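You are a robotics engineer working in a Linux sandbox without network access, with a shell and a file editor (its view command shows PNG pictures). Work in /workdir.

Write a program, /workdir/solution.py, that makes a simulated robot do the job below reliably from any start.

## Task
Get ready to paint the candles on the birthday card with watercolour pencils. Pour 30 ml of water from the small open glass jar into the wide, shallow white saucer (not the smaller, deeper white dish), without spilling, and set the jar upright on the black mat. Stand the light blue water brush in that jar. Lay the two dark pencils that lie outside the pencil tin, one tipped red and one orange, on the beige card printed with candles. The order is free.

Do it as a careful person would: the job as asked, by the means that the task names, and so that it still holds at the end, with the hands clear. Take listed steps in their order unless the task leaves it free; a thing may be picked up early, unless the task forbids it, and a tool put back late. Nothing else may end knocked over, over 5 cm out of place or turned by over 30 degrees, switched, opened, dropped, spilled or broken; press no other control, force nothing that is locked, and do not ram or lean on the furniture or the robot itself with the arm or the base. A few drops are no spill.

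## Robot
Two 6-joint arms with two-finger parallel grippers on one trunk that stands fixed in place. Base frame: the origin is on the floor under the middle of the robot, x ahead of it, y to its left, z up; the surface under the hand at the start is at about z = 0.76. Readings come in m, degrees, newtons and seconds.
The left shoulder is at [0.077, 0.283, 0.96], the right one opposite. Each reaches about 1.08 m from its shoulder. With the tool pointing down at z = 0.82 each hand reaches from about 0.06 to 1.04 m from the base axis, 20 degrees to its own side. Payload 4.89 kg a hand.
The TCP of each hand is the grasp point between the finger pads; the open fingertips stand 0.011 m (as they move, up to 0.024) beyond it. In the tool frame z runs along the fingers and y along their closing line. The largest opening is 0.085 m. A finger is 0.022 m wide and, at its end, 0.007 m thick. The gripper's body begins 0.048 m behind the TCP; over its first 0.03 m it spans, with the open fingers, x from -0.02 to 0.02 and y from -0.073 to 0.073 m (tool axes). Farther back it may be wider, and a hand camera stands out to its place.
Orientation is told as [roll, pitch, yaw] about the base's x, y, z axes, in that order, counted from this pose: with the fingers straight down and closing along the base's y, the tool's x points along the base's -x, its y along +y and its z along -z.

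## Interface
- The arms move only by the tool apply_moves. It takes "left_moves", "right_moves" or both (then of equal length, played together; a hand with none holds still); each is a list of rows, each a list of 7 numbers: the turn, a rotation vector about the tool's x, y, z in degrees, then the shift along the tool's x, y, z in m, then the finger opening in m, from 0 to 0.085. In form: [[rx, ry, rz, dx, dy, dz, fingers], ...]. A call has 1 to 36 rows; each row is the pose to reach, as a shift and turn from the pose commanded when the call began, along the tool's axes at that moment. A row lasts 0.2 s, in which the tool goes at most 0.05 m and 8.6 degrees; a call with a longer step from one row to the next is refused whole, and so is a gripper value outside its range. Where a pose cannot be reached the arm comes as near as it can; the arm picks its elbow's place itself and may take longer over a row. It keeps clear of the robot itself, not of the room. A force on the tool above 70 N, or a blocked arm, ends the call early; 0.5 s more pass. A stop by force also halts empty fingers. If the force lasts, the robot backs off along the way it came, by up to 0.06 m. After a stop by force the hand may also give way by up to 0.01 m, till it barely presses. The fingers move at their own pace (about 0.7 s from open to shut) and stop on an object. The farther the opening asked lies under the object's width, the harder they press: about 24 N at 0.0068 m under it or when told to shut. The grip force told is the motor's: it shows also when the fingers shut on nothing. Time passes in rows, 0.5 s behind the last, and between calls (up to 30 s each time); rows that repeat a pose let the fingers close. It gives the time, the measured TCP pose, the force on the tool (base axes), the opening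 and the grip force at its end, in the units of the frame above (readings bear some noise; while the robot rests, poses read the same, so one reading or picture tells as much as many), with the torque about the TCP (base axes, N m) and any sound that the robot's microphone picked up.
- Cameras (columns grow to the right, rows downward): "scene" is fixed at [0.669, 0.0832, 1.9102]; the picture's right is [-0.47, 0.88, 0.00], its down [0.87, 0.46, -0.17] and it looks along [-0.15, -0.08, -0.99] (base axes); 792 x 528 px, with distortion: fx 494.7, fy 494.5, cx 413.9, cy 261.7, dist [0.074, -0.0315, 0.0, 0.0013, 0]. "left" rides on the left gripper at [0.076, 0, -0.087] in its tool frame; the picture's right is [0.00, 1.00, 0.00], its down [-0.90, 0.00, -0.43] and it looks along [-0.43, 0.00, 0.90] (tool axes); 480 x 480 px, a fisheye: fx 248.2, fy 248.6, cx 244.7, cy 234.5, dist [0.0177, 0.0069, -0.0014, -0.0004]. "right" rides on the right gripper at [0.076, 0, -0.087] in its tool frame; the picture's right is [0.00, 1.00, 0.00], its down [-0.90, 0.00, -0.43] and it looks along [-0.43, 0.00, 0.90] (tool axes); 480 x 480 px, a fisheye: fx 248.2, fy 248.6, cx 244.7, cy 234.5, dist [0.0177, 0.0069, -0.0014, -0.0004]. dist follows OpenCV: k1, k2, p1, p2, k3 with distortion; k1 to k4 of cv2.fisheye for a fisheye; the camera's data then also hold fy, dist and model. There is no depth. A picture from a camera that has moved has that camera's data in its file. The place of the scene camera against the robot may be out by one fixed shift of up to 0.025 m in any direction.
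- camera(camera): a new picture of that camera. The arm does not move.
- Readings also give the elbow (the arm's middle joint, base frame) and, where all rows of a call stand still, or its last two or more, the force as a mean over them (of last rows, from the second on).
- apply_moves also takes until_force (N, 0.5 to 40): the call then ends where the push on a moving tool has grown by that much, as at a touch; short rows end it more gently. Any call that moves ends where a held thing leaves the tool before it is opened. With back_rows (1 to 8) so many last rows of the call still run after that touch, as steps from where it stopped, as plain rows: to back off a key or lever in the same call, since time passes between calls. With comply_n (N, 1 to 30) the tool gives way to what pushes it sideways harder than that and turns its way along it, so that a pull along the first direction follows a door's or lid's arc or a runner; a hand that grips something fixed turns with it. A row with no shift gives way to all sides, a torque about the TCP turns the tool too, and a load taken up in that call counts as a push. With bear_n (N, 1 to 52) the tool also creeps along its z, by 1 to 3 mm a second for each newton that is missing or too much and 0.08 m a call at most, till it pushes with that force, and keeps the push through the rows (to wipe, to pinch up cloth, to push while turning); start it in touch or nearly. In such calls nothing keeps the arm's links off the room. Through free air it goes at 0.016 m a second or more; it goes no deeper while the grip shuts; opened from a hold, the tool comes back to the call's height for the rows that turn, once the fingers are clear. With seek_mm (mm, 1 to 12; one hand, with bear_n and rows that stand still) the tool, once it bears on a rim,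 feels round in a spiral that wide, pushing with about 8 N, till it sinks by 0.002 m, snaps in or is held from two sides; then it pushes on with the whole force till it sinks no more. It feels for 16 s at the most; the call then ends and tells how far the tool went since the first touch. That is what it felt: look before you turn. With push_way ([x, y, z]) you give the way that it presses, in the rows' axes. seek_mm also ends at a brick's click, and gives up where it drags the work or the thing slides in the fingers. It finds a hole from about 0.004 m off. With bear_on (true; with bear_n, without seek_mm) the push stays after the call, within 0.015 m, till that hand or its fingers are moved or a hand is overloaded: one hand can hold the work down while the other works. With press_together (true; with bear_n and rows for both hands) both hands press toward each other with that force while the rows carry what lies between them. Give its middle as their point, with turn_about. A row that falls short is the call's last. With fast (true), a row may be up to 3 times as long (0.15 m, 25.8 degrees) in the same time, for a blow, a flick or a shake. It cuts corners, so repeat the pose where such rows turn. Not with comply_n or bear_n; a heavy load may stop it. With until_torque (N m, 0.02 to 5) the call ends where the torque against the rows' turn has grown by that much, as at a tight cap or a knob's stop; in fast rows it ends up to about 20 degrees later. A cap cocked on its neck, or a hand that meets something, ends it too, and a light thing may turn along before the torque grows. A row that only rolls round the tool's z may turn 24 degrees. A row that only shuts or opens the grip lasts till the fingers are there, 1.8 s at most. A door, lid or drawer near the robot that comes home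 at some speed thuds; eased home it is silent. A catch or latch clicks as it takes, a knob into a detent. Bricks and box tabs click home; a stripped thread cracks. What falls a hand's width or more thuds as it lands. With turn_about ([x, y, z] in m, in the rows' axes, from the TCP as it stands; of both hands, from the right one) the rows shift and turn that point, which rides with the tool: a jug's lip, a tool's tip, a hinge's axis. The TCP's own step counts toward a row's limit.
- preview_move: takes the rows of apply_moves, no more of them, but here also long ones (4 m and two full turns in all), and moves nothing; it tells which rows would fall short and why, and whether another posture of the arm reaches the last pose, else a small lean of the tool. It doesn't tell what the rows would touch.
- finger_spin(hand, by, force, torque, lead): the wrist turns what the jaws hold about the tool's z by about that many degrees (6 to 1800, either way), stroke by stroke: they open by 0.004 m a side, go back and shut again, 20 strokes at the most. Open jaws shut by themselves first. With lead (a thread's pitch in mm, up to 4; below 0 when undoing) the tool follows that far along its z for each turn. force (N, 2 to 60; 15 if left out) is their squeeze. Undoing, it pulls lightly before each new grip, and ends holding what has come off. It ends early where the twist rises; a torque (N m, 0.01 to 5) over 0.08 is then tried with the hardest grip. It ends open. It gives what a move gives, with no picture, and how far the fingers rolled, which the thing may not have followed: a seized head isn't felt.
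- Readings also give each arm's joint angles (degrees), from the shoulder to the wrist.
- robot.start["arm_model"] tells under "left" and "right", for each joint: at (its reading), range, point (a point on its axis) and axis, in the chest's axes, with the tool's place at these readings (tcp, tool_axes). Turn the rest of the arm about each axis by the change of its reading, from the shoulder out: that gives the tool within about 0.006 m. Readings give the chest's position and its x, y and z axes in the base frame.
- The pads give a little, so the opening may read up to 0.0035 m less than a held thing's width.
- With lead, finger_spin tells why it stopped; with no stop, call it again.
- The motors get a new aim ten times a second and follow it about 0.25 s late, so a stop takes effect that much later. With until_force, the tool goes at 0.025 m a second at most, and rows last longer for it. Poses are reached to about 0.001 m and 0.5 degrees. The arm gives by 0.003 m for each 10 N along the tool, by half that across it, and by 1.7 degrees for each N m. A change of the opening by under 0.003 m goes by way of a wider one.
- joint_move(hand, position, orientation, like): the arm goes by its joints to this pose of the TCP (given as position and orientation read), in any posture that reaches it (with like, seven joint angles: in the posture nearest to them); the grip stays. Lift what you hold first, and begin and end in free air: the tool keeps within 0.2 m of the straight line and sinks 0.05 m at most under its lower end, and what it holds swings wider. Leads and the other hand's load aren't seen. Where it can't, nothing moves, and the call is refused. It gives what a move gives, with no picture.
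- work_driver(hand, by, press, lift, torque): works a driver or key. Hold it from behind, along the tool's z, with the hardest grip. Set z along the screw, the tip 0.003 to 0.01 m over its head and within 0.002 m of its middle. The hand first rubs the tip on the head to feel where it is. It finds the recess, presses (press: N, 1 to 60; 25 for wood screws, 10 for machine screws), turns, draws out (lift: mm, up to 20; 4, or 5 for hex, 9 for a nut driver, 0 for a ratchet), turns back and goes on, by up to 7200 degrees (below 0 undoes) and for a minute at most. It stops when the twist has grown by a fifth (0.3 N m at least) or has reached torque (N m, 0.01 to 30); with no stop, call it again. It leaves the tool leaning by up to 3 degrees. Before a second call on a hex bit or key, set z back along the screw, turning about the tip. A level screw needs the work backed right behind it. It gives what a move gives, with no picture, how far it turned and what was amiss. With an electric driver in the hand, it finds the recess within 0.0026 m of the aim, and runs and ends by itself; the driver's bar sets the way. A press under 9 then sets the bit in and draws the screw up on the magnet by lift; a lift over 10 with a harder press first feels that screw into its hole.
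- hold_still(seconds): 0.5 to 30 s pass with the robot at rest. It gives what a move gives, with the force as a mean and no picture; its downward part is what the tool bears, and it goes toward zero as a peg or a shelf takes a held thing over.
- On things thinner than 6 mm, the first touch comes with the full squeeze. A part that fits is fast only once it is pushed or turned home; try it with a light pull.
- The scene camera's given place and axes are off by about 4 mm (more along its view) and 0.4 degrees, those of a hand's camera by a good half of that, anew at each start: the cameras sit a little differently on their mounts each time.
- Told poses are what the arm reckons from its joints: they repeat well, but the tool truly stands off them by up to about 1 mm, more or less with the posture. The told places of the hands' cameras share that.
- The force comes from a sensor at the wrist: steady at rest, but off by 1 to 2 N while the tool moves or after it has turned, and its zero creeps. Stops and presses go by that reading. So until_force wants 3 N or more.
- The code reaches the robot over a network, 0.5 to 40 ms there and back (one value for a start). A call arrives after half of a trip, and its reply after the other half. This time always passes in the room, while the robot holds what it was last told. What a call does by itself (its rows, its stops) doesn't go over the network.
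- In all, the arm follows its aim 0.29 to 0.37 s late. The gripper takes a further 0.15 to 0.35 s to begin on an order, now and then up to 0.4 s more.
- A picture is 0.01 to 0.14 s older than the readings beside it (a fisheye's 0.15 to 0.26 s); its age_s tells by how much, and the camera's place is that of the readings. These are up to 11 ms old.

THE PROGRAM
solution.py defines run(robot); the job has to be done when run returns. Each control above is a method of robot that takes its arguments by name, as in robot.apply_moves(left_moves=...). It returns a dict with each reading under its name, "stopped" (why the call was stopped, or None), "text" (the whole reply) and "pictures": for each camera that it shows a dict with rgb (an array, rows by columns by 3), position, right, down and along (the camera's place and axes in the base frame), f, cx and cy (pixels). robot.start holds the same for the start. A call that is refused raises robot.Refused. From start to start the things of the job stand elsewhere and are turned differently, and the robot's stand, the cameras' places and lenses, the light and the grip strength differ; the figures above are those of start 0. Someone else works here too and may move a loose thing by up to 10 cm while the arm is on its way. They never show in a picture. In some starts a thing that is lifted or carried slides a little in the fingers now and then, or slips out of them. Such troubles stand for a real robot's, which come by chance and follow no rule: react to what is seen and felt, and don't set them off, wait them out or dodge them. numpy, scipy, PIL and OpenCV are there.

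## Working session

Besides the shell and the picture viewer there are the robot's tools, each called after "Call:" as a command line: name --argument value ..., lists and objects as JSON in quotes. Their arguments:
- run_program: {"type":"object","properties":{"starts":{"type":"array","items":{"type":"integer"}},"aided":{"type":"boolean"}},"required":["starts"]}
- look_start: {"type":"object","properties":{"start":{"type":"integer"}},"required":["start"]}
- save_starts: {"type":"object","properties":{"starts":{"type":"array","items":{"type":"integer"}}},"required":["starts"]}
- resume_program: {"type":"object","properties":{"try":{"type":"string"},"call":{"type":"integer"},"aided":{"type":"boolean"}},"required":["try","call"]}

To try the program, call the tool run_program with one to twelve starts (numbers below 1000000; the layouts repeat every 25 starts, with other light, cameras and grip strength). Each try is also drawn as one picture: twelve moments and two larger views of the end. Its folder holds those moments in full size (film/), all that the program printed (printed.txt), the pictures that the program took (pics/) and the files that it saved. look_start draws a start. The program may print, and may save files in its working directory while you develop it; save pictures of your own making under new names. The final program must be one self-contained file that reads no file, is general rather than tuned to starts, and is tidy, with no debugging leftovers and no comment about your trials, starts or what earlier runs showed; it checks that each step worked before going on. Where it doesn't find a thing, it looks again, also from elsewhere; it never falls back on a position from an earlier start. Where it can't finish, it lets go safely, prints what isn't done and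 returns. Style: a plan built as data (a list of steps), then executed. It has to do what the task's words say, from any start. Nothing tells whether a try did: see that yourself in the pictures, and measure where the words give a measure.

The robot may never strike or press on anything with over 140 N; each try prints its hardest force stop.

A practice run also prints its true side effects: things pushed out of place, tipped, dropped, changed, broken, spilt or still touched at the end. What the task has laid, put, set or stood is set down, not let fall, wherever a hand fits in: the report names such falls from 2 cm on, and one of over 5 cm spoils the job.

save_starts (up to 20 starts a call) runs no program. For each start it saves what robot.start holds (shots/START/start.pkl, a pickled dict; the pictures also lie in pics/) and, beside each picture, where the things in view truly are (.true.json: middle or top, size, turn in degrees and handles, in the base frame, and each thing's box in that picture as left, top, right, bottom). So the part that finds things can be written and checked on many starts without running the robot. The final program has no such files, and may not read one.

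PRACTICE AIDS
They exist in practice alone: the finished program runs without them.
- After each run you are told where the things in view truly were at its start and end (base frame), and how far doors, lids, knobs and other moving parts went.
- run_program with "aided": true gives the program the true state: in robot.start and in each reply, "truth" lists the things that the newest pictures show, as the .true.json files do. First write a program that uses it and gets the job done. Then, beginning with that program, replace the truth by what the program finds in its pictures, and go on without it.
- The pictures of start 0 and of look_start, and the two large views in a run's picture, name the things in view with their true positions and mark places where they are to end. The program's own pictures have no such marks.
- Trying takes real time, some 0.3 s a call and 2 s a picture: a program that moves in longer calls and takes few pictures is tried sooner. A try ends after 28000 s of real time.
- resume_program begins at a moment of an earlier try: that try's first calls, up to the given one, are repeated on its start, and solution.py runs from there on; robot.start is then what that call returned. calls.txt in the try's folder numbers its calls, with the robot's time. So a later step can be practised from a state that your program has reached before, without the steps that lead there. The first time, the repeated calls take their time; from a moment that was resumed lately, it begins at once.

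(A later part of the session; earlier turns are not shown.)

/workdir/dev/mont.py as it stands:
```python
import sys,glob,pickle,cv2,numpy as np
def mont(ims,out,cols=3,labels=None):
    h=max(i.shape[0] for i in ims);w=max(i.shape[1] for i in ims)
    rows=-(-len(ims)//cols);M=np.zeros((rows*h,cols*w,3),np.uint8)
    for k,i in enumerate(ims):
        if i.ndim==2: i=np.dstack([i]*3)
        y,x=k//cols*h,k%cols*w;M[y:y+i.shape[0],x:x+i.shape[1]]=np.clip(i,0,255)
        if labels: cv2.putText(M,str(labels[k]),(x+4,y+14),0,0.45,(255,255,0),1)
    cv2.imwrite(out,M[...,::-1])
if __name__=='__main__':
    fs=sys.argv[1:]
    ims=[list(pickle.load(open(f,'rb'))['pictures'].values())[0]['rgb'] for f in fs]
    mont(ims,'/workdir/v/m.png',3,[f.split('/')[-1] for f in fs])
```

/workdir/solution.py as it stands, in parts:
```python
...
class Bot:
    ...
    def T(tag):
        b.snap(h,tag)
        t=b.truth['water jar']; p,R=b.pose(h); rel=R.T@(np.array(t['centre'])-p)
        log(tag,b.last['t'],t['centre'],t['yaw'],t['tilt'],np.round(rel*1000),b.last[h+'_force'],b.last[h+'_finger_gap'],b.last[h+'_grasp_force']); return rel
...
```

Call:
run_program --starts '[8,5,9,10,7]' --aided true

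```text
start 8: the program ran to its end; ended at 32 s after 26 calls; force stops 0; side effects: spilled 41 ml or g; water jar is still touched; something was spilt; picture: runs/006_start8/film.png
truly, at the start (base frame, m): water jar middle [0.72, -0.001, 0.789], turned -175.0 degrees; mixing saucer middle [0.504, -0.298, 0.768], turned 178.0 degrees; craft mat top [0.738, 0.138, 0.762], turned -90.0 degrees; water brush middle [0.612, 0.073, 0.769], turned -96.0 degrees; scarlet pencil middle [0.375, 0.459, 0.763], turned -24.0 degrees; birthday card middle [0.75, 0.085, 0.763], its own corners [[0.631, 0.134, 0.763], [0.657, -0.004, 0.763], [0.869, 0.036, 0.763], [0.843, 0.173, 0.763]], 100% lying open; orange pencil middle [0.398, -0.165, 0.763], turned -178.0 degrees; brush cap middle [0.55, -0.157, 0.768], turned 10.0 degrees; magenta pencil middle [0.674, 0.343, 0.769], turned -119.0 degrees; cherry pencil middle [0.667, 0.347, 0.769], turned -119.0 degrees; crimson pencil middle [0.681, 0.34, 0.769], turned -119.0 degrees; violet pencil middle [0.688, 0.335, 0.769], turned -119.0 degrees; indigo pencil middle [0.695, 0.331, 0.769], turned -119.0 degrees; yellow pencil middle [0.645, 0.36, 0.769], turned -119.0 degrees; cobalt pencil middle [0.704, 0.329, 0.769], turned -119.0 degrees; lemon pencil middle [0.638, 0.364, 0.769], turned -119.0 degrees
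truly, at the end (base frame, m): water jar middle [0.52, -0.018, 0.813], turned 173.0 degrees; mixing saucer middle [0.504, -0.298, 0.768], turned 178.0 degrees; craft mat top [0.738, 0.137, 0.762], turned -90.0 degrees; water brush middle [0.612, 0.073, 0.769], turned -96.0 degrees; scarlet pencil middle [0.375, 0.459, 0.763], turned -24.0 degrees; birthday card middle [0.75, 0.085, 0.763], its own corners [[0.631, 0.134, 0.763], [0.657, -0.004, 0.763], [0.869, 0.036, 0.763], [0.843, 0.173, 0.763]], 100% lying open; orange pencil middle [0.398, -0.165, 0.763], turned -178.0 degrees; brush cap middle [0.55, -0.157, 0.768], turned 10.0 degrees; scrap paper middle [0.691, -0.092, 0.763], its own corners [[0.59, -0.012, 0.763], [0.577, -0.152, 0.763], [0.793, -0.171, 0.763], [0.805, -0.032, 0.763]], 100% lying open; craft mat middle [0.738, 0.137, 0.761], turned -90.0 degrees; magenta pencil middle [0.674, 0.343, 0.769], turned -119.0 degrees; cherry pencil middle [0.667, 0.347, 0.769], turned -119.0 degrees; crimson pencil middle [0.681, 0.34, 0.769], turned -119.0 degrees; violet pencil middle [0.688, 0.335, 0.769], turned -119.0 degrees; indigo pencil middle [0.695, 0.331, 0.769], turned -119.0 degrees; yellow pencil middle [0.645, 0.36, 0.769], turned -119.0 degrees

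start 5: the program ran to its end; ended at 32 s after 26 calls; force stops 0; side effects: spilled 23 ml or g; water jar is still touched; something was spilt; picture: runs/006_start5/film.png
truly, at the start (base frame, m): water jar middle [0.774, -0.133, 0.788], turned -101.0 degrees; mixing saucer middle [0.625, -0.24, 0.768], turned -90.0 degrees; craft mat top [0.788, 0.187, 0.762], turned -90.0 degrees; water brush middle [0.662, 0.122, 0.769], turned -96.0 degrees; scarlet pencil middle [0.343, 0.221, 0.763], turned 158.0 degrees; birthday card middle [0.8, 0.135, 0.763], its own corners [[0.681, 0.183, 0.763], [0.707, 0.046, 0.763], [0.919, 0.086, 0.763], [0.893, 0.223, 0.763]], 100% lying open; orange pencil middle [0.341, -0.211, 0.763], turned 8.0 degrees; small spray bottle trigger middle [0.741, -0.58, 0.94], turned to -0.0 degrees (shut 0.0, open 20.0); sponge middle [0.61, -0.37, 0.776]; heat tool switch middle [0.86, -0.332, 0.81], slid to 0.0 (shut 0.0, open 0.012); heat tool middle [0.846, -0.329, 0.783], turned -10.0 degrees; small spray bottle middle [0.77, -0.59, 0.872], turned -20.0 degrees; paint rag middle [0.615, -0.535, 0.762], its own corners [[0.545, -0.473, 0.76], [0.544, -0.48, 0.762], [0.548, -0.479, 0.764], [0.552, -0.475, 0.765]], 27% lying open; brush cap middle [0.6, -0.107, 0.768], turned 10.0 degrees; heat tool cord middle [0.907, -0.461, 0.767]; heat tool plug middle [0.92, -0.585, 0.806], turned -90.0 degrees
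truly, at the end (base frame, m): water jar middle [0.519, -0.017, 0.813], turned -80.0 degrees; mixing saucer middle [0.625, -0.24, 0.768], turned -90.0 degrees; craft mat top [0.788, 0.187, 0.762], turned -90.0 degrees; water brush middle [0.662, 0.122, 0.769], turned -96.0 degrees; scarlet pencil middle [0.343, 0.221, 0.763], turned 158.0 degrees; birthday card middle [0.8, 0.135, 0.763], its own corners [[0.681, 0.183, 0.763], [0.707, 0.046, 0.763], [0.919, 0.086, 0.763], [0.893, 0.223, 0.763]], 100% lying open; orange pencil middle [0.341, -0.211, 0.763], turned 8.0 degrees; brush cap middle [0.6, -0.107, 0.768], turned 10.0 degrees; scrap paper middle [0.741, -0.042, 0.763], its own corners [[0.64, 0.037, 0.763], [0.627, -0.102, 0.763], [0.842, -0.121, 0.763], [0.855, 0.018, 0.763]], 100% lying open; craft mat middle [0.789, 0.187, 0.761], turned -90.0 degrees; sponge middle [0.61, -0.37, 0.776]; lemon pencil middle [0.688, 0.414, 0.769], turned -119.0 degrees; yellow pencil middle [0.695, 0.409, 0.769], turned -119.0 degrees; cherry pencil middle [0.717, 0.397, 0.769], turned -119.0 degrees; magenta pencil middle [0.724, 0.393, 0.769], turned -119.0 degrees; crimson pencil middle [0.731, 0.39, 0.769], turned -119.0 degrees
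truly, parts that move: small spray bottle trigger turns from 0 (shut) to 20 (open) degrees: -0 at the start, -0 to -0 on the way, -0 at the end; heat tool switch slides from 0 (shut) to 12 (open) mm: 0 at the start, 0 to 0 on the way, 0 at the end

start 9: the program ran to its end; ended at 34 s after 26 calls; force stops 0; side effects: spilled 40 ml or g; water jar is still touched; something was spilt; picture: runs/006_start9/film.png
truly, at the start (base frame, m): water jar middle [0.847, -0.047, 0.788], turned -30.0 degrees; mixing saucer middle [0.575, -0.19, 0.768], turned -90.0 degrees; craft mat top [0.738, 0.237, 0.762], turned -90.0 degrees; water brush middle [0.612, 0.173, 0.769], turned -88.0 degrees; scarlet pencil middle [0.33, 0.353, 0.763], turned -97.0 degrees; birthday card middle [0.75, 0.185, 0.763], its own corners [[0.631, 0.234, 0.763], [0.657, 0.096, 0.763], [0.869, 0.136, 0.763], [0.843, 0.273, 0.763]], 100% lying open; orange pencil middle [0.359, -0.109, 0.763], turned 175.0 degrees; cherry pencil middle [0.667, 0.447, 0.769], turned -119.0 degrees; magenta pencil middle [0.674, 0.443, 0.769], turned -119.0 degrees; crimson pencil middle [0.681, 0.44, 0.769], turned -119.0 degrees; yellow pencil middle [0.645, 0.46, 0.769], turned -119.0 degrees; violet pencil middle [0.688, 0.435, 0.769], turned -119.0 degrees; lemon pencil middle [0.638, 0.464, 0.769], turned -119.0 degrees; indigo pencil middle [0.695, 0.431, 0.769], turned -119.0 degrees; cobalt pencil middle [0.704, 0.429, 0.769], turned -119.0 degrees; navy pencil middle [0.71, 0.423, 0.769], turned -119.0 degrees
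truly, at the end (base frame, m): water jar middle [0.519, -0.017, 0.811], turned -17.0 degrees; mixing saucer middle [0.575, -0.19, 0.768], turned -90.0 degrees; craft mat top [0.738, 0.238, 0.762], turned -90.0 degrees; water brush middle [0.612, 0.173, 0.769], turned -88.0 degrees; scarlet pencil middle [0.33, 0.353, 0.763], turned -97.0 degrees; birthday card middle [0.75, 0.185, 0.763], its own corners [[0.631, 0.234, 0.763], [0.657, 0.096, 0.763], [0.869, 0.136, 0.763], [0.843, 0.273, 0.763]], 100% lying open; orange pencil middle [0.359, -0.109, 0.763], turned 175.0 degrees; brush cap middle [0.55, -0.057, 0.768], turned 10.0 degrees; scrap paper middle [0.691, 0.008, 0.763], its own corners [[0.59, 0.088, 0.763], [0.577, -0.052, 0.763], [0.793, -0.071, 0.763], [0.805, 0.068, 0.763]], 100% lying open; sponge middle [0.56, -0.32, 0.776]; craft mat middle [0.738, 0.238, 0.761], turned -90.0 degrees; cherry pencil middle [0.667, 0.447, 0.769], turned -119.0 degrees; magenta pencil middle [0.674, 0.443, 0.769], turned -119.0 degrees; crimson pencil middle [0.681, 0.44, 0.769], turned -119.0 degrees; yellow pencil middle [0.645, 0.46, 0.769], turned -119.0 degrees; violet pencil middle [0.688, 0.435, 0.769], turned -119.0 degrees
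truly, parts that move: heat tool switch slides from 0 (shut) to 12 (open) mm: 0 at the start, 0 to 0 on the way, 0 at the end

start 10: the program ran to its end; ended at 36 s after 26 calls; force stops 0; side effects: spilled 46 ml or g; water jar is still touched; something was spilt; picture: runs/006_start10/film.png
truly, at the start (base frame, m): water jar middle [0.816, -0.121, 0.788], turned 167.0 degrees; mixing saucer middle [0.7, -0.239, 0.768], turned -89.0 degrees; craft mat top [0.838, 0.187, 0.762], turned -90.0 degrees; water brush middle [0.712, 0.122, 0.769], turned -96.0 degrees; scarlet pencil middle [0.416, 0.224, 0.763], turned 163.0 degrees; birthday card middle [0.85, 0.135, 0.763], its own corners [[0.731, 0.183, 0.763], [0.757, 0.046, 0.763], [0.969, 0.086, 0.763], [0.943, 0.223, 0.763]], 100% lying open; orange pencil middle [0.41, 0.06, 0.763], turned -169.0 degrees; lemon pencil middle [0.738, 0.414, 0.769], turned -119.0 degrees; yellow pencil middle [0.745, 0.409, 0.769], turned -119.0 degrees; cherry pencil middle [0.767, 0.397, 0.769], turned -119.0 degrees; magenta pencil middle [0.774, 0.393, 0.769], turned -119.0 degrees; crimson pencil middle [0.781, 0.39, 0.769], turned -119.0 degrees; violet pencil middle [0.788, 0.384, 0.769], turned -119.0 degrees; indigo pencil middle [0.795, 0.381, 0.769], turned -119.0 degrees; brush cap middle [0.65, -0.107, 0.768], turned 10.0 degrees; cobalt pencil middle [0.804, 0.379, 0.769], turned -119.0 degrees
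truly, at the end (base frame, m): water jar middle [0.523, -0.015, 0.811], turned 174.0 degrees; mixing saucer middle [0.7, -0.239, 0.768], turned -89.0 degrees; craft mat top [0.838, 0.187, 0.762], turned -90.0 degrees; water brush middle [0.712, 0.122, 0.769], turned -96.0 degrees; scarlet pencil middle [0.416, 0.224, 0.763], turned 163.0 degrees; birthday card middle [0.85, 0.135, 0.763], its own corners [[0.731, 0.183, 0.763], [0.757, 0.046, 0.763], [0.969, 0.086, 0.763], [0.943, 0.223, 0.763]], 100% lying open; orange pencil middle [0.41, 0.06, 0.763], turned -169.0 degrees; brush cap middle [0.65, -0.107, 0.768], turned 10.0 degrees; scrap paper middle [0.791, -0.042, 0.763], its own corners [[0.69, 0.037, 0.763], [0.677, -0.102, 0.763], [0.892, -0.121, 0.763], [0.905, 0.018, 0.763]], 100% lying open; lemon pencil middle [0.738, 0.414, 0.769], turned -119.0 degrees; yellow pencil middle [0.745, 0.409, 0.769], turned -119.0 degrees; cherry pencil middle [0.767, 0.397, 0.769], turned -119.0 degrees; magenta pencil middle [0.774, 0.393, 0.769], turned -119.0 degrees; crimson pencil middle [0.781, 0.39, 0.769], turned -119.0 degrees; violet pencil middle [0.788, 0.384, 0.769], turned -119.0 degrees; indigo pencil middle [0.795, 0.381, 0.769], turned -119.0 degrees
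truly, parts that move: heat tool switch slides from 0 (shut) to 12 (open) mm: 0 at the start, 0 to 0 on the way, 0 at the end

start 7: the program ran to its end; ended at 51 s after 26 calls; force stops 0; side effects: spilled 41 ml or g; water jar is still touched; something was spilt; picture: runs/006_start7/film.png
truly, at the start (base frame, m): water jar middle [0.796, -0.229, 0.788], turned 134.0 degrees; mixing saucer middle [0.625, -0.34, 0.768], turned -90.0 degrees; craft mat top [0.788, 0.087, 0.762], turned -90.0 degrees; water brush middle [0.662, 0.022, 0.769], turned -95.0 degrees; scarlet pencil middle [0.364, 0.308, 0.763], turned -21.0 degrees; birthday card middle [0.8, 0.035, 0.763], its own corners [[0.681, 0.083, 0.763], [0.707, -0.054, 0.763], [0.919, -0.014, 0.763], [0.893, 0.123, 0.763]], 100% lying open; orange pencil middle [0.32, 0.029, 0.763], turned -76.0 degrees; brush cap middle [0.6, -0.207, 0.768], turned 10.0 degrees; lemon pencil middle [0.688, 0.314, 0.769], turned -119.0 degrees; yellow pencil middle [0.695, 0.309, 0.769], turned -119.0 degrees; cherry pencil middle [0.717, 0.297, 0.769], turned -119.0 degrees; magenta pencil middle [0.724, 0.293, 0.769], turned -119.0 degrees; crimson pencil middle [0.731, 0.29, 0.769], turned -119.0 degrees; sponge middle [0.61, -0.47, 0.776]; violet pencil middle [0.738, 0.284, 0.769], turned -119.0 degrees; indigo pencil middle [0.745, 0.281, 0.769], turned -119.0 degrees
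truly, at the end (base frame, m): water jar middle [0.519, -0.017, 0.812], turned 159.0 degrees; mixing saucer middle [0.625, -0.34, 0.768], turned -90.0 degrees; craft mat top [0.788, 0.087, 0.762], turned -90.0 degrees; water brush middle [0.662, 0.022, 0.769], turned -95.0 degrees; scarlet pencil middle [0.364, 0.308, 0.763], turned -21.0 degrees; birthday card middle [0.8, 0.035, 0.763], its own corners [[0.681, 0.083, 0.763], [0.707, -0.054, 0.763], [0.919, -0.014, 0.763], [0.893, 0.123, 0.763]], 100% lying open; orange pencil middle [0.32, 0.029, 0.763], turned -76.0 degrees; brush cap middle [0.6, -0.207, 0.768], turned 10.0 degrees; scrap paper middle [0.741, -0.142, 0.763], its own corners [[0.64, -0.063, 0.763], [0.627, -0.202, 0.763], [0.842, -0.221, 0.763], [0.855, -0.082, 0.763]], 100% lying open; craft mat middle [0.789, 0.087, 0.761], turned -90.0 degrees; yellow pencil middle [0.695, 0.309, 0.769], turned -119.0 degrees; cherry pencil middle [0.717, 0.297, 0.769], turned -119.0 degrees; lemon pencil middle [0.688, 0.314, 0.769], turned -119.0 degrees; magenta pencil middle [0.724, 0.293, 0.769], turned -119.0 degrees; violet pencil middle [0.738, 0.284, 0.769], turned -119.0 degrees; crimson pencil middle [0.731, 0.29, 0.769], turned -119.0 degrees
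truly, parts that move: heat tool switch slides from 0 (shut) to 12 (open) mm: 0 at the start, 0 to 0 on the way, 0 at the end
```

```bash
cd /workdir; for d in $(ls -d runs/* | tail -5); do echo $d; grep -v -e ^pre -e ^mid -e ^around -e lift1 $d/log.txt | cut -c1-100; done
```

```text
runs/006_start10
right 30 -30
grip 9.0 [0.816, -0.121, 0.789] 167.0 1 [-3.  0. -4.] [0.8, 0.6, 0.5] 0.0735 23.1
lift2 11.5 [0.817, -0.121, 0.818] 167.0 1 [-2. -0. -3.] [0.8, 0.4, -1.2] 0.0735 22.4
lift3 12.8 [0.816, -0.121, 0.836] 167.0 1 [-2.  0. -3.] [1.4, 0.4, -1.9] 0.0735 22.8
carried 18.6 [0.52, -0.017, 0.813] 167.0 1 [-3.  0. -3.] [0.7, 0.5, -1.3] 0.0735 22.7
a35 21.6 [0.512, -0.022, 0.828] 161.0 35 [-2. -0. -3.] [0.6, 0.1, -3.5] 0.0735 22.6
aA 27.3 [0.515, -0.02, 0.827] 151.0 59 [-4.  0. -1.] [-0.5, -0.3, -2.7] 0.0732 21.8
held 27.3 [0.515, -0.02, 0.827] 151.0 58 [-4.  0. -1.] [-0.5, -0.3, -2.7] 0.0732 21.8
[0.1, 30.0, 30.2]
back 36.3 [0.523, -0.015, 0.811] 174.0 4 [-5.  0.  1.] [0.9, 0.0, -1.7] 0.0728 21.0
runs/006_start5
right 10 -30
grip 7.6 [0.774, -0.133, 0.788] -100.0 0 [-2.  0. -3.] [-2.4, 1.1, -0.5] 0.0736 32.7
lift2 10.3 [0.774, -0.133, 0.818] -100.0 0 [-2.  0. -4.] [-2.8, 1.3, -2.9] 0.0736 32.7
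lift3 11.6 [0.774, -0.133, 0.836] -100.0 0 [-2.  0. -3.] [-2.5, 1.1, -2.9] 0.0736 32.0
carried 17.0 [0.52, -0.017, 0.813] -81.0 1 [-2.  0. -3.] [-2.7, 0.8, -2.4] 0.0736 32.4
a35 20.1 [0.512, -0.022, 0.828] -77.0 35 [-2.  0. -3.] [-0.9, 0.8, -2.5] 0.0736 32.3
aA 23.0 [0.513, -0.021, 0.831] -75.0 46 [-2.  0. -4.] [-0.1, 0.1, -1.8] 0.0736 32.6
held 23.0 [0.513, -0.021, 0.831] -75.0 46 [-2.  0. -4.] [-0.1, 0.1, -1.8] 0.0736 32.6
[0.0, 16.2, 29.8]
back 32.1 [0.519, -0.017, 0.813] -80.0 0 [-2.  0. -3.] [-3.4, 0.9, -2.2] 0.0736 32.4
runs/006_start7
right 5 -30
grip 7.8 [0.796, -0.228, 0.788] 135.0 0 [-1.  1. -3.] [0.3, -0.6, 3.5] 0.0732 29.4
lift2 10.5 [0.796, -0.228, 0.817] 135.0 0 [-1.  1. -3.] [0.1, -0.6, -1.8] 0.0732 28.5
lift3 11.8 [0.796, -0.228, 0.836] 135.0 0 [-2.  1. -3.] [-0.2, -0.2, -1.6] 0.0732 29.0
carried 18.2 [0.519, -0.017, 0.812] 159.0 0 [-1.  1. -3.] [0.8, -1.2, -0.1] 0.0732 28.4
a35 21.3 [0.512, -0.021, 0.828] 154.0 35 [-2.  1. -3.] [0.3, -0.7, -1.3] 0.0732 28.5
aA 26.2 [0.513, -0.02, 0.831] 144.0 56 [-1.  1. -3.] [0.6, -1.0, -1.1] 0.0732 28.3
held 26.2 [0.513, -0.02, 0.831] 145.0 56 [-1.  1. -3.] [0.6, -1.0, -1.1] 0.0732 28.3
[0.0, 26.1, 30.0]
back 51.3 [0.519, -0.017, 0.812] 159.0 1 [-2.  1. -3.] [0.8, -0.9, 0.6] 0.0732 27.9
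runs/006_start8
right 45 -30
grip 7.4 [0.72, -0.001, 0.789] -175.0 0 [-2. -0. -4.] [-0.6, -0.4, 3.0] 0.0733 40.1
lift2 10.0 [0.72, -0.001, 0.818] -172.0 0 [-2. -0. -3.] [-0.8, -0.4, 0.8] 0.0728 39.4
lift3 11.3 [0.72, -0.001, 0.836] -172.0 0 [-2. -1. -3.] [-0.7, -1.0, 0.4] 0.0728 38.7
carried 15.3 [0.52, -0.018, 0.813] 173.0 0 [-2. -1. -3.] [0.3, 0.0, 0.1] 0.0728 38.7
a35 18.4 [0.513, -0.022, 0.828] 167.0 35 [-2. -1. -3.] [-0.1, -1.2, -1.8] 0.0728 39.0
aA 23.3 [0.514, -0.021, 0.831] 157.0 56 [-2. -0. -4.] [-0.3, -1.8, -2.0] 0.0728 38.6
held 23.3 [0.514, -0.021, 0.831] 157.0 55 [-2. -0. -4.] [-0.3, -1.8, -2.0] 0.0728 38.6
[0.0, 25.9, 30.0]
back 32.4 [0.52, -0.018, 0.813] 173.0 1 [-2. -1. -3.] [-0.3, -0.1, 0.6] 0.0728 38.6
runs/006_start9
right 15 -30
grip 7.9 [0.847, -0.047, 0.788] -30.0 0 [-2. -0. -2.] [2.1, 0.2, 4.5] 0.0737 37.9
lift2 10.4 [0.847, -0.046, 0.818] -30.0 0 [-2.  1. -3.] [1.1, -0.3, -0.4] 0.0737 37.5
lift3 11.7 [0.847, -0.046, 0.836] -30.0 0 [-2.  1. -3.] [1.2, -0.2, -1.2] 0.0737 37.8
carried 17.8 [0.519, -0.017, 0.811] -17.0 4 [-1.  0. -2.] [1.8, -0.9, 0.1] 0.0737 37.2
a35 20.9 [0.51, -0.022, 0.827] -24.0 38 [-0.  0. -2.] [0.3, -0.2, -2.4] 0.0737 37.2
aA 24.9 [0.511, -0.021, 0.83] -33.0 55 [-1.  1. -2.] [-0.4, 0.9, -2.3] 0.0737 37.6
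held 24.9 [0.511, -0.021, 0.83] -33.0 55 [-1.  1. -2.] [-0.4, 0.9, -2.3] 0.0737 37.6
[0.1, 21.8, 30.0]
back 33.9 [0.519, -0.017, 0.811] -17.0 4 [-1.  0. -2.] [1.3, 0.2, 1.3] 0.0737 37.1
```

```bash
cd /workdir; python3 -c "
import pickle,cv2,sys,glob
sys.path.insert(0,'dev')
from mont import mont
ims=[];lb=[]
for s in (9,10,7):
  for n in ('grip','carried','held'):
    im=pickle.load(open(glob.glob(f'runs/006_start{s}/*_{n}.pkl')[0],'rb'))['pictures']['right']['rgb']
    ims.append(cv2.resize(im[200:380,125:365],None,fx=2,fy=2,interpolation=cv2.INTER_CUBIC));lb.append(f'{s} {n}')
mont(ims,'v/m.png',3,lb)
"
```

```text
(no output)
```

View /workdir/v/m.png

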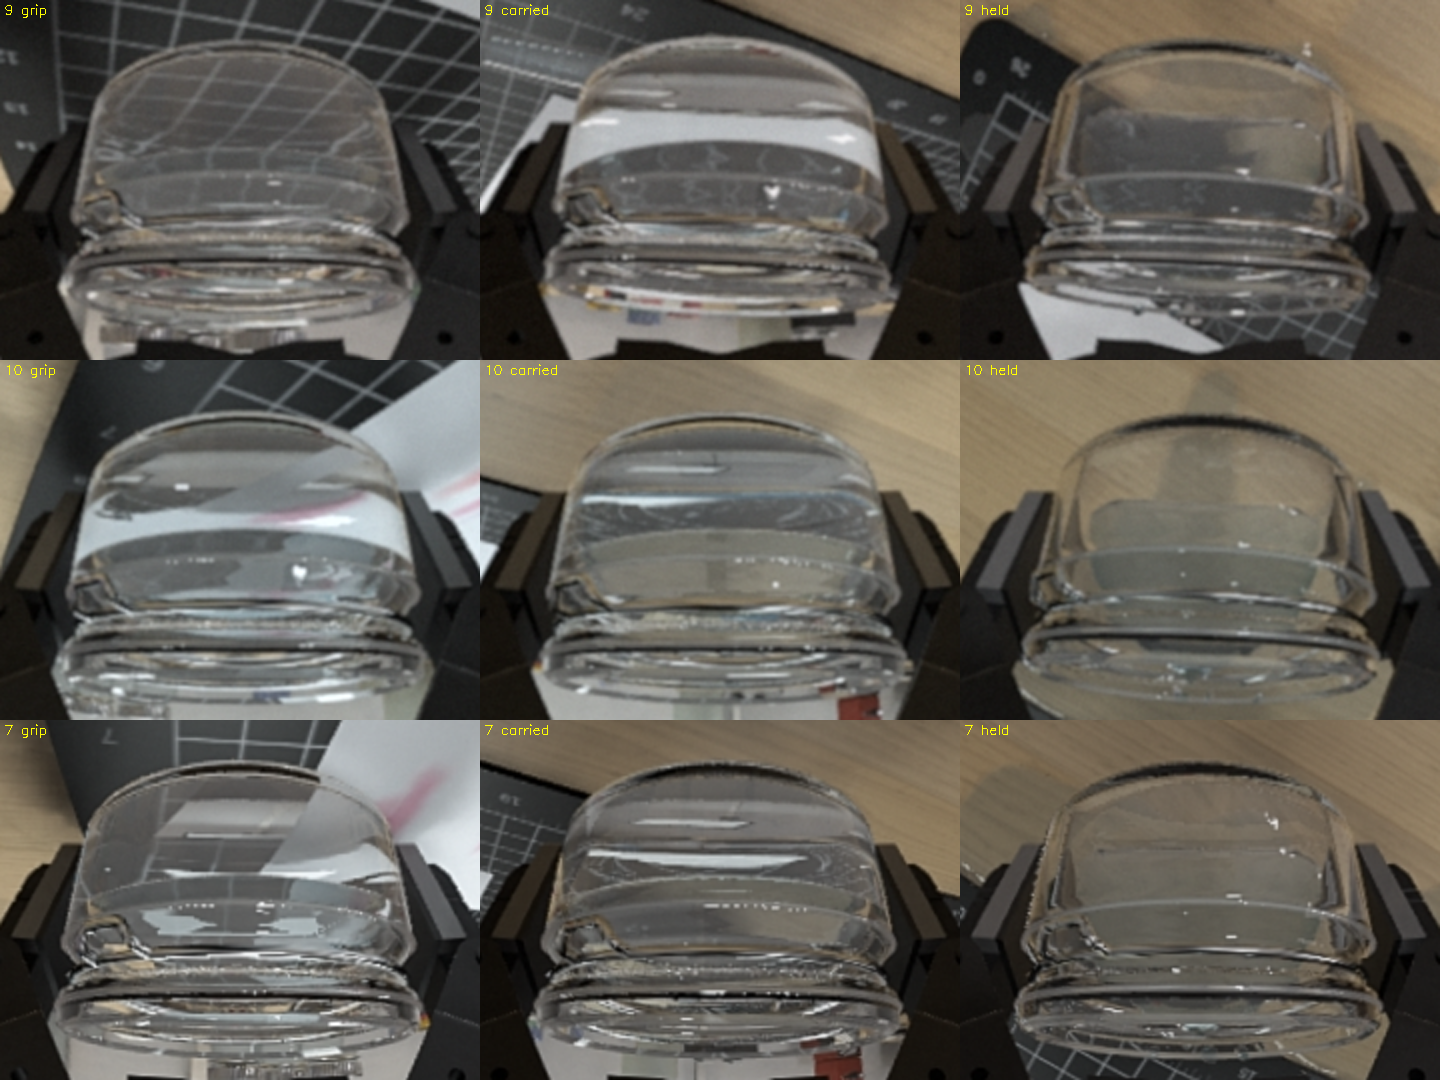

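```bash
cd /workdir; df -h . | tail -1; python3 -c "
import pickle,numpy as np
P=[pickle.load(open(f'shots/{i}/start.pkl','rb')) for i in range(20)]
for k in ('left_position','right_position','left_orientation','right_orientation'):
    a=np.array([p[k] for p in P]);print(k,a.min(0),a.max(0))
for k in ('f','cx','cy'):
    a=np.array([p['pictures'][c][k] for p in P for c in ('left','right')]);print(k,a.min(0),a.max(0))
a=np.array([p['pictures'][c]['position']-p[c+'_position'] for p in P for c in ('left','right')]);print(a.mean(0),a.std(0))
a=np.array([p['pictures'][c]['along'] for p in P for c in ('left','right')]);print(a.mean(0),a.std(0))
print({(p['pictures'][c].get('model'),p['pictures'][c]['rgb'].shape) for p in P for c in ('left','right','scene')})
"
cat > dev/p0_head.py <<'EOF'
"""Gets a craft table ready for painting a birthday card with watercolour pencils.

The job is a list of steps (make_plan) that execute() works through. Things are found with the hand
cameras: roughly from high up, then again from close by just before they are touched. Lengths are
in metres and angles in degrees, in the base frame unless a name or comment says otherwise.
"""
from collections import namedtuple
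from functools import partial
from itertools import product

import cv2
import numpy as np
from scipy import ndimage, optimize
from scipy.spatial.transform import Rotation

TABLE_Z, MAT_Z, CARD_Z = 0.7595, 0.762, 0.763

JAR_RADIUS, JAR_HEIGHT = 0.037, 0.052
JAR_FLOOR, JAR_BORE = 0.0085, 0.0335       # height of the inner floor, inner radius
SAUCER_RADIUS, SAUCER_HEIGHT = 0.058, 0.017
CARD_SIZE = (0.216, 0.140)
PENCIL_LENGTH, PENCIL_WIDTH = 0.172, 0.0075
BRUSH_LENGTH, BRUSH_WIDTH = 0.155, 0.013

Pose = namedtuple("Pose", "at yaw pitch")            # of a TCP whose closing line is level
Sighting = namedtuple("Sighting", "at angle score")  # a thing's middle (x, y) and its heading
Step = namedtuple("Step", "goal action check needs")


class Trouble(Exception):
    """Something did not go as intended; the step may be tried again."""


def heading(angle):
    return np.array([np.cos(np.radians(angle)), np.sin(np.radians(angle))])


def bearing(vector):
    return np.degrees(np.arctan2(vector[1], vector[0]))


def wrap(angle, period=360):
    return (angle + period / 2) % period - period / 2


def point(xy, z):
    return np.array([xy[0], xy[1], z], float)


def distance(a, b):
    return float(np.linalg.norm(np.subtract(a, b)))


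def turn(yaw, pitch=0.0):
    """Rotation that tips forward by pitch and then swings round the vertical by yaw."""
    (cy, sy), (cp, sp) = heading(yaw), heading(pitch)
    return np.array([[cy * cp, -sy, cy * sp], [sy * cp, cy, sy * sp], [-sp, 0.0, cp]])


def raised(pose, by):
    return pose._replace(at=pose.at + [0, 0, by])


def between(a, b, share):
    return Pose(*(u + (v - u) * share for u, v in zip(a, b)))


EOF
cat > dev/p2_arm.py <<'EOF'
# ------------------------------------------------------------------------------------------ arms

TOOL_DOWN = np.diag([-1.0, 1.0, -1.0])
OPEN = 0.085
FINGERTIP = 0.024           # how far nearly shut fingertips stand beyond the TCP
TRAVEL_Z = 0.93             # an empty hand crosses the work area above this height


class Arm:
    """One arm with its gripper and camera, moved through poses in the base frame."""

    HAND, WRIST, SIDESTEP, SPAN = 0.242, 0.1, 0.134, 0.813

    def __init__(self, robot, side):
        self.robot, self.side = robot, side
        self.sign = 1 if side == "left" else -1
        self.base = np.add(robot.start["chest position"], robot.start["arm_model"][side]["point"][0])
        self.rest = Pose(np.array([0.38, 0.52 * self.sign, 1.06]), 0.0, 0.0)
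        self.reading = robot.start
        self.opening = OPEN
        self.pose = Pose(None, 0.0, 0.0)
        self.camera_offset = 0.0    # along the closing line, from where the camera is told to be
        self._adopt_reading(1.0)

    @property
    def gap(self):
        return self.reading[self.side + "_finger_gap"]

    def measured(self):
        angles = self.reading[self.side + "_orientation"]
        axes = Rotation.from_euler("xyz", angles, degrees=True).as_matrix() @ TOOL_DOWN
        return np.array(self.reading[self.side + "_position"]), axes

    def _adopt_reading(self, share):
        """Rows count from the commanded pose; draws the record of it toward the measured one."""
        at, axes = self.measured()
        if share == 1.0:
            self.at, self.axes = at, axes
            yaw = self.pose.yaw + wrap(bearing(axes[:, 1]) - 90 - self.pose.yaw)
            self.pose = Pose(at, yaw, bearing([-axes[2, 2], axes[2, 0]]))
        else:
            error = Rotation.from_matrix(axes @ self.axes.T).as_rotvec()
            self.axes = Rotation.from_rotvec(share * error).as_matrix() @ self.axes
            self.at = self.at + share * (at - self.at)

    def facing(self, xy):
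        """The yaw at which the hand points along the arm when it is over xy."""
        way = np.subtract(xy[:2], self.base[:2])
        sidestep = min(1.0, self.SIDESTEP / np.linalg.norm(way))
        return bearing(way) + self.sign * np.degrees(np.arcsin(sidestep))

    def strain(self, *poses):
        """How awkward the worst of these poses is: about 0 to 1, infinite if out of reach."""
        worst = 0.0
        for pose in poses:
            up = turn(pose.yaw, pose.pitch)[:, 2]
            wrist = pose.at + self.HAND * up
            facing = self.facing(wrist)
            across = point(heading(facing + 90), 0)
            link = np.cross(across, up)
            forearm_end = wrist - self.WRIST * link / np.linalg.norm(link)
            way = forearm_end - self.base
            stretch = np.linalg.norm(way - across * (way @ across))
            ahead = way[:2] @ heading(facing)
            roll = abs(pose.yaw - facing)
            if stretch > self.SPAN or ahead < 0.1 or roll > 160 or forearm_end[2] < TABLE_Z + 0.125:
                return np.inf
            worst = max(worst, (stretch - 0.78) / 0.033, (0.25 - ahead) / 0.15, (roll - 110) / 50)
        return worst

    def follow(self, poses, opening=None, **options):
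        """Goes through the poses, one a row. Returns why it stopped early, or None."""
        self.opening = self.opening if opening is None else opening
        calls = -(-len(poses) // 36)
        for part in np.array_split(np.arange(len(poses)), calls):
            rows = []
            for index in part:
                pose = poses[index]
                axes = turn(pose.yaw, pose.pitch) @ TOOL_DOWN
                spin = Rotation.from_matrix(self.axes.T @ axes).as_rotvec(degrees=True)
                rows.append(np.r_[spin, self.axes.T @ (pose.at - self.at), self.opening].tolist())
            self.reading = self.robot.apply_moves(**{self.side + "_moves": rows}, **options)
            self.pose, self.at, self.axes = pose, pose.at, axes
            if self.reading["stopped"]:
                self._adopt_reading(1.0)
                return self.reading["stopped"]
            if any("out of reach" in key for key in self.reading):
                self._adopt_reading(1.0)
                if distance(self.at, pose.at) > 0.004:
                    return "out of reach"
            elif distance(self.measured()[0], pose.at) > 0.012:
                self._adopt_reading(1.0)
                return "off its way"
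            elif pose.at[2] > TABLE_Z + 0.07:
                self._adopt_reading(0.3)
        return None

    def line(self, goal, pace, spin, ease=True):
        """Rows from here to goal, of at most pace metres and spin degrees each."""
        start = self.pose
        steps = max(distance(start.at, goal.at) / pace,
                    np.hypot(goal.yaw - start.yaw, goal.pitch - start.pitch) / spin)
        count = max(1, int(np.ceil(steps * (np.pi / 2 if ease else 1))))
        shares = np.arange(1, count + 1) / count
        if ease:
            shares = (1 - np.cos(np.pi * shares)) / 2
        return [between(start, goal, share) for share in shares]

    def move(self, goal, opening=None, pace=0.046, spin=8.0):
        stopped = self.follow(self.line(goal, pace, spin), opening)
        if stopped:
            raise Trouble(f"the {self.side} hand did not get there: {stopped}")

    def feel(self, goal, force=5.0, pace=0.003):
        """Creeps toward goal. Returns True if something was touched on the way."""
        return bool(self.follow(self.line(goal, pace, 3.0, ease=False), until_force=force))

    def grip(self, opening):
        self.follow([self.pose], opening)
        return self.gap

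    def travel(self, goal, opening=OPEN):
        """Takes the empty hand to goal, over the top of whatever stands between."""
        if distance(self.pose.at[:2], goal.at[:2]) > 0.06 or abs(self.pose.yaw - goal.yaw) > 30:
            if self.pose.at[2] < TRAVEL_Z - 0.005:
                self.move(self._overhead(self.pose))
            if goal.at[2] < TRAVEL_Z - 0.005:
                self.move(self._overhead(goal), opening)
        self.move(goal, opening)

    def _overhead(self, pose):
        pose = pose._replace(at=point(pose.at, TRAVEL_Z))
        inward = point(-heading(self.facing(pose.at)), 0)
        options = [pose._replace(at=pose.at + back * inward) for back in (0, 0.01, 0.02, 0.04, 0.07)]
        return next((option for option in options if self.strain(option) < np.inf), pose)

    def park(self):
        if distance(self.pose.at, self.rest.at) > 0.01:
            self.travel(self.rest)

    def look(self):
        picture = self.robot.camera(camera=self.side)["pictures"][self.side]
        return View(picture, self)


EOF
cat > dev/p1_stub.py <<'EOF'
class View:
    def __init__(self,picture,arm): self.picture=picture
EOF
cat > dev/hook.py <<'EOF'


# ---- development hook
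import pickle as _pickle, sys as _sys
_META=[]; TRUTH={}; _ST={'n':0,'last':None}
def log(*a):
    with open('log.txt','a') as f: print('%3d %6.1f'%(_ST['n'],_ST['last']['t']),*[np.round(x,4) if isinstance(x,(np.ndarray,float)) else x for x in a],file=f)
class _Spy:
    def __init__(s,robot):
        s._r=robot; s.start=robot.start; s.Refused=robot.Refused; _ST['last']=robot.start; s._note(robot.start)
    def _note(s,rep):
        for t in rep.get('truth') or []:
            if t['name']!='craft mat' or 'top' in t: TRUTH[t['name']]=t
    def __getattr__(s,name):
        def call(**kw):
            rep=getattr(s._r,name)(**kw); _ST['n']+=1; s._note(rep)
            if 't' in rep: _ST['last']=rep
            if rep.get('stopped'): log('STOP',rep['stopped'][:150],rep.get('left_force'),rep.get('right_force'))
            for k,v in rep.items():
                if any(w in k for w in ('reach','sound','hear','micro','short')): log('NOTE',k,v)
            if name=='camera':
                f=_sys._getframe(); st=[]
                while f and len(st)<7: st.append(f.f_code.co_name); f=f.f_back
                L=_ST['last']; c=kw['camera']
                keep=('water jar','mixing saucer','craft mat','water brush','scarlet pencil','orange pencil','birthday card')
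                _META.append(dict(n=_ST['n'],cam=c,stack=st[2:],tag=_ST.get('tag'),t=L['t'],fresh=[t['name'] for t in rep.get('truth') or []],truth={k:v for k,v in TRUTH.items() if k in keep},
                    reading={k:v for k,v in L.items() if k.startswith(c+'_')},pic={k:v for k,v in rep['pictures'][c].items() if k!='rgb'}))
                _pickle.dump(_META,open('meta.pkl','wb'))
            return rep
        return call
_run=run
def run(robot):
    _run(_Spy(robot))
EOF
cat > dev/e6.py <<'EOF'
def run(robot):
    L,R=Arm(robot,'left'),Arm(robot,'right'); other={L:R,R:L}
    def C(n): return np.array(TRUTH[n]['centre'][:2])
    def look(a,tag,n=None):
        _ST['tag']=tag; a.look()
        if n:
            t=TRUTH[n]; p,Q=a.measured()
            log(tag,t['centre'],t.get('yaw'),t.get('tilt'),np.round(Q.T@(np.array(t['centre'])-p)*1000),a.reading[a.side+'_force'],a.gap,a.reading[a.side+'_grasp_force'])
    key=int(abs(robot.start['left_position'][0])*1e4)
    rng=np.random.default_rng(key)
    for a,y in ((L,0.33),(R,-0.13)):
        a.travel(Pose(np.array([0.47,y,1.10]),0,0)); look(a,'near')
        a.travel(Pose(np.array([0.62,y if a is R else 0.18,1.14]),0,-20)); look(a,'mid')
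        a.travel(Pose(np.array([0.80,y+0.08 if a is R else 0.18,1.06]),0,-25)); look(a,'far')
        if a is L: a.park()
    S=C('mixing saucer'); f=R.facing(S)
    R.travel(Pose(point(S,0.93),f,-10)); look(R,'saucer'); S=C('mixing saucer')
    M=np.array(TRUTH['craft mat']['top'][:2]); spot=M+[-0.15,0.065]
    f=R.facing(spot); R.travel(Pose(point(spot-0.05*heading(f),0.96),f,-25)); look(R,'spot')
    def pour_pose(S,yaw,pg,a,h=0.022):
        lip=point(S,TABLE_Z+0.025+0.052*np.cos(np.radians(a)))
        return Pose(lip-turn(yaw,a)@[0.037,0,0.052-h],yaw,pg+a)
    def plan():
        J=C('water jar'); out=[]
        for a,pg in product((R,L),(-25,-30,-35,-40,-44)):
            po=min((a.strain(*[pour_pose(S,a.facing(S)+d,pg,t) for t in (0,30,56)])+abs(d)/60,a.facing(S)+d) for d in range(-60,61,15))
            pu=min((a.strain(*[Pose(point(spot,MAT_Z+z),a.facing(spot)+d,pg) for z in (0.022,0.075)])+abs(d)/60,a.facing(spot)+d) for d in range(-40,41,10))
            for yaw in range(-55,56,5):
                if abs(wrap(yaw-TRUTH['water jar']['yaw'],180))<42: continue
                c=a.strain(*[Pose(point(J,MAT_Z+z),yaw,pg) for z in (0.022,0.075)])+abs(yaw-a.facing(J))/60+po[0]+pu[0]+abs(pg+25)/20
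                out.append((c,a.side,yaw,pg,po[1],pu[1]))
        return min(out)
    c,side,yaw,pg,pyaw,syaw=plan(); log('plan',c,side,yaw,pg,pyaw,syaw); a=L if side=='left' else R
    J=C('water jar')
    if c==np.inf: a=min((L,R),key=lambda a:distance(a.base[:2],J)); yaw=a.facing(J); pg=-42
    other[a].park()
    f=a.facing(J)
    back=next(b for b in np.arange(0,0.3,0.01) if a.strain(Pose(point(J-b*heading(f),0.92),f,-25))<1)
    a.travel(Pose(point(J-back*heading(f),0.92),f,-25)); look(a,'jar','water jar'); J=C('water jar')
    g=Pose(point(J,MAT_Z+0.022),yaw,pg)
    a.move(raised(g,0.09)._replace(at=raised(g,0.09).at-point(0.02*heading(yaw),0))); look(a,'jar2','water jar')
    a.move(raised(g,0.053)); look(a,'jar3','water jar')
    if c<np.inf:
        log('feel',a.feel(g)); a.grip(0); look(a,'grip','water jar')
        def carry(goal):
            s=a.pose; n=int(np.ceil(distance(s.at,goal.at)/0.08))
            for k in range(n): a.move(between(s,goal,(k+1)/n),pace=0.02,spin=5); look(a,'carry','water jar')
        a.move(raised(g,0.023),pace=0.008); look(a,'lift','water jar')
        S=C('mixing saucer'); carry(pour_pose(S,pyaw,pg,0)); prev=0
        for t in (15,28,40,46,50):
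            a.follow([pour_pose(S,pyaw,pg,x) for x in np.linspace(prev,t,int((t-prev)/(3 if t<30 else 1))+1)[1:]]); prev=t; look(a,'pour%d'%t,'water jar')
        robot.hold_still(seconds=3); look(a,'held','water jar')
        a.follow([pour_pose(S,pyaw,pg,x) for x in np.linspace(50,0,18)[1:]]); look(a,'back','water jar')
        put=Pose(point(spot,MAT_Z+0.022),syaw,pg); carry(raised(put,0.023))
        log('down',a.feel(raised(put,-0.004),pace=0.002),a.at-put.at); look(a,'down','water jar')
        a.grip(OPEN); a.move(raised(put,0.055),pace=0.015); look(a,'jar3','water jar')
    a.move(a._overhead(a.pose)); look(a,'jar','water jar')
    K=C('birthday card')
    for name,lane in (('orange pencil',-0.02),('scarlet pencil',0.02)):
        P=C(name); ang=TRUTH[name]['yaw']; out=[]; D=K+lane*heading(101)
        for a,y0,y1,pg in product((L,R),(wrap(ang),wrap(ang+180)),(11,-169,191),(0,-10,-20,-30)):
            g=Pose(point(P,TABLE_Z+0.024),y0,pg); d=Pose(point(D,CARD_Z+0.025),y1,pg)
            out.append((a.strain(g,raised(g,0.1),d,raised(d,0.05))+abs(pg)/15+abs(y0-y1)/300+distance(a.base[:2],P),a.side,y0,y1,pg))
        c,side,y0,y1,pg=min(out); log('plan',c,side,y0,y1,pg); a=L if side=='left' else R; other[a].park()
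        def tcp(xy,z,yaw): return Pose(point(xy,z+0.011*abs(np.sin(np.radians(pg))))+turn(yaw,pg)[:,2]*FINGERTIP,yaw,pg)
        f=a.facing(K); a.travel(Pose(point(K-0.1*heading(f),0.96),f,-25)); look(a,'card')
        g=tcp(P,TABLE_Z,y0); a.travel(raised(g,0.11)); look(a,'pen',name)
        P=C(name); y0+=wrap(TRUTH[name]['yaw']-y0,180); g=tcp(P,TABLE_Z,y0)
        a.move(raised(g,0.03),0.035); look(a,'pen2',name)
        log('touch',a.feel(raised(g,-0.006),pace=0.002),a.measured()[0]-g.at,a.reading[a.side+'_force'])
        a.move(raised(g,0.0005)); a.grip(0); look(a,'pgrip',name)
        a.move(raised(g,0.033),pace=0.015); look(a,'plift',name)
        d=tcp(D,CARD_Z+0.001,y1)
        try:
            a.move(Pose(point(M+[-0.33,-0.08],g.at[2]+0.033),y1,pg),pace=0.03) if P[1]>M[1]-0.1 else None
            a.move(raised(d,0.028),pace=0.03); look(a,'pover',name)
            log('down',a.feel(d),a.at-d.at); a.grip(0.025); a.move(raised(d,0.04),pace=0.02)
        except Trouble as e: log(e); look(a,'lost',name)
        a.move(a._overhead(a.pose),OPEN); look(a,'pdone',name)
    B=C('water brush'); J=C('water jar'); name='water brush'
    ang=TRUTH[name]['yaw']+180; out=[]
    tilt,butt=BRUSH[round(TRUTH['craft mat']['top'][0]*100),round(TRUTH['craft mat']['top'][1]*100),round(TRUTH[name]['yaw'])]
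    hold=0.098 if butt else 0.125
    if not butt: ang-=180
    log('brush',tilt,butt)
    pg=max(0,50-tilt)*0.6; G=B+heading(ang)*(hold-0.0775)
    def inhand(low,yaw,slope):
        return Pose(low+turn(yaw,-slope)@([hold,0,0.011*np.sin(np.radians(pg))-0.006]+turn(0,pg)[:,2]*FINGERTIP),yaw,pg-slope)
    def final(yaw):
        z=JAR_FLOOR+(0.002+0.004*np.sin(np.radians(tilt)) if butt else 0.001)
        x=0.031-0.0075/np.cos(np.radians(tilt))-(0.052-z)*np.tan(np.radians(tilt))
        return inhand(point(J+x*heading(yaw),MAT_Z+z),yaw,90-tilt)
    g=inhand(point(B-0.0775*heading(ang),MAT_Z+0.0065),ang,0)
    for a,d in product((L,R),range(-90,91,15)):
        y=a.facing(J)+d; out.append((a.strain(g,raised(g,0.08),final(y),raised(final(y),0.06))+abs(y-ang)/300+abs(d)/200+distance(a.base[:2],J),a.side,y))
    c,side,y=min(out); log('plan',c,side,y); a=L if side=='left' else R; other[a].park()
    a.travel(raised(g,0.10)); look(a,'brush',name)
    a.move(raised(g,0.03),0.035); look(a,'brush2',name)
    log('touch',a.feel(g),a.measured()[0]-g.at); a.grip(0.007); look(a,'bgrip',name)
    a.move(raised(g,0.065),pace=0.015); look(a,'blift',name)
    F=final(y); entry=F._replace(at=F.at+turn(y,tilt-90)[:,0]*0.02+[0,0,0.004])
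    a.move(raised(entry,0.04),pace=0.02); look(a,'bover',name)
    log('in',a.feel(entry),a.feel(F,pace=0.002)); look(a,'bin',name)
    a.grip(0.02); look(a,'bopen',name); a.grip(0.045)
    a.move(a.pose._replace(at=a.pose.at+turn(y,F.pitch)[:,2]*0.07),OPEN,pace=0.02); look(a,'bdone',name)
    robot.hold_still(seconds=20); look(a,'bdone',name); look(a,'bdone','water jar')
    a.move(Pose(point(J,0.96),y,-15)); look(a,'bdone',name)
    a.move(Pose(point(J,0.96),y-50,-15)); look(a,'bdone',name)
    a.park()
BRUSH={(84,14,-91):(50,1),(74,24,-88):(50,0),(79,19,-96):(35,1),(79,9,-95):(20,1)}
EOF
cat dev/p0_head.py dev/p1_stub.py dev/p2_arm.py dev/e6.py dev/hook.py > solution.py
```

```text
/dev/vda        252G  1.7G   80G   3% /
left_position [0.508  0.1843 1.0364] [0.6863 0.469  1.1333]
right_position [ 0.4741 -0.3457  1.0339] [ 0.6621 -0.0208  1.1331]
left_orientation [-0.1 -0.1 -0.1] [0.1 0.1 0.1]
right_orientation [-0.1 -0.1 -0.3] [0.1 0.1 0.2]
f 248.2 248.2
cx 244.7 244.7
cy 234.5 234.5
[-7.58225e-02 -1.25000e-05  8.63000e-02] [0.00053595 0.0004718  0.00022804]
[ 4.302475e-01  2.700000e-04 -9.027050e-01] [0.00130556 0.00094583 0.00061398]
{('radial', (528, 792, 3)), ('fisheye', (480, 480, 3))}
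```

Call:
run_program --starts '[0]' --aided true

```text
start 0: the program ran to its end; ended at 220 s after 144 calls; force stops 0; side effects: none; picture: runs/007_start0/film.png
truly, at the start (base frame, m): water jar middle [0.925, -0.035, 0.788], turned 70.0 degrees; mixing saucer middle [0.675, -0.29, 0.768], turned -90.0 degrees; craft mat top [0.838, 0.137, 0.762], turned -90.0 degrees; water brush middle [0.712, 0.072, 0.769], turned -91.0 degrees; scarlet pencil middle [0.397, 0.289, 0.763], turned -60.0 degrees; birthday card middle [0.85, 0.085, 0.763], its own corners [[0.731, 0.133, 0.763], [0.757, -0.004, 0.763], [0.969, 0.036, 0.763], [0.943, 0.173, 0.763]], 100% lying open; orange pencil middle [0.403, -0.167, 0.763], turned -86.0 degrees; lemon pencil middle [0.738, 0.364, 0.769], turned -119.0 degrees; yellow pencil middle [0.745, 0.359, 0.769], turned -119.0 degrees; cherry pencil middle [0.767, 0.347, 0.769], turned -119.0 degrees; magenta pencil middle [0.774, 0.343, 0.769], turned -119.0 degrees; crimson pencil middle [0.781, 0.34, 0.769], turned -119.0 degrees; violet pencil middle [0.788, 0.334, 0.769], turned -119.0 degrees; indigo pencil middle [0.795, 0.331, 0.769], turned -119.0 degrees; cobalt pencil middle [0.804, 0.329, 0.769], turned -119.0 degrees; navy pencil middle [0.81, 0.323, 0.769], turned -119.0 degrees
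truly, at the end (base frame, m): water jar middle [0.689, 0.202, 0.788], turned 91.0 degrees; mixing saucer middle [0.675, -0.29, 0.768], turned -90.0 degrees; craft mat top [0.838, 0.137, 0.762], turned -90.0 degrees; water brush middle [0.718, 0.201, 0.82], turned 170.0 degrees; scarlet pencil middle [0.846, 0.104, 0.767], turned 11.0 degrees; birthday card middle [0.85, 0.085, 0.763], its own corners [[0.731, 0.133, 0.763], [0.757, -0.004, 0.763], [0.969, 0.036, 0.763], [0.943, 0.173, 0.763]], 100% lying open; orange pencil middle [0.854, 0.064, 0.767], turned 11.0 degrees; sponge middle [0.66, -0.42, 0.776]; paint rag middle [0.665, -0.585, 0.762], its own corners [[0.595, -0.523, 0.76], [0.594, -0.53, 0.762], [0.598, -0.529, 0.764], [0.601, -0.525, 0.765]], 27% lying open; small spray bottle trigger middle [0.791, -0.63, 0.94], turned to -0.0 degrees (shut 0.0, open 20.0)
truly, parts that move: heat tool switch slides from 0 (shut) to 12 (open) mm: 0 at the start, 0 to 0 on the way, 0 at the end; small spray bottle trigger turns from 0 (shut) to 20 (open) degrees: -0 at the start, -0 to -0 on the way, -0 at the end
```

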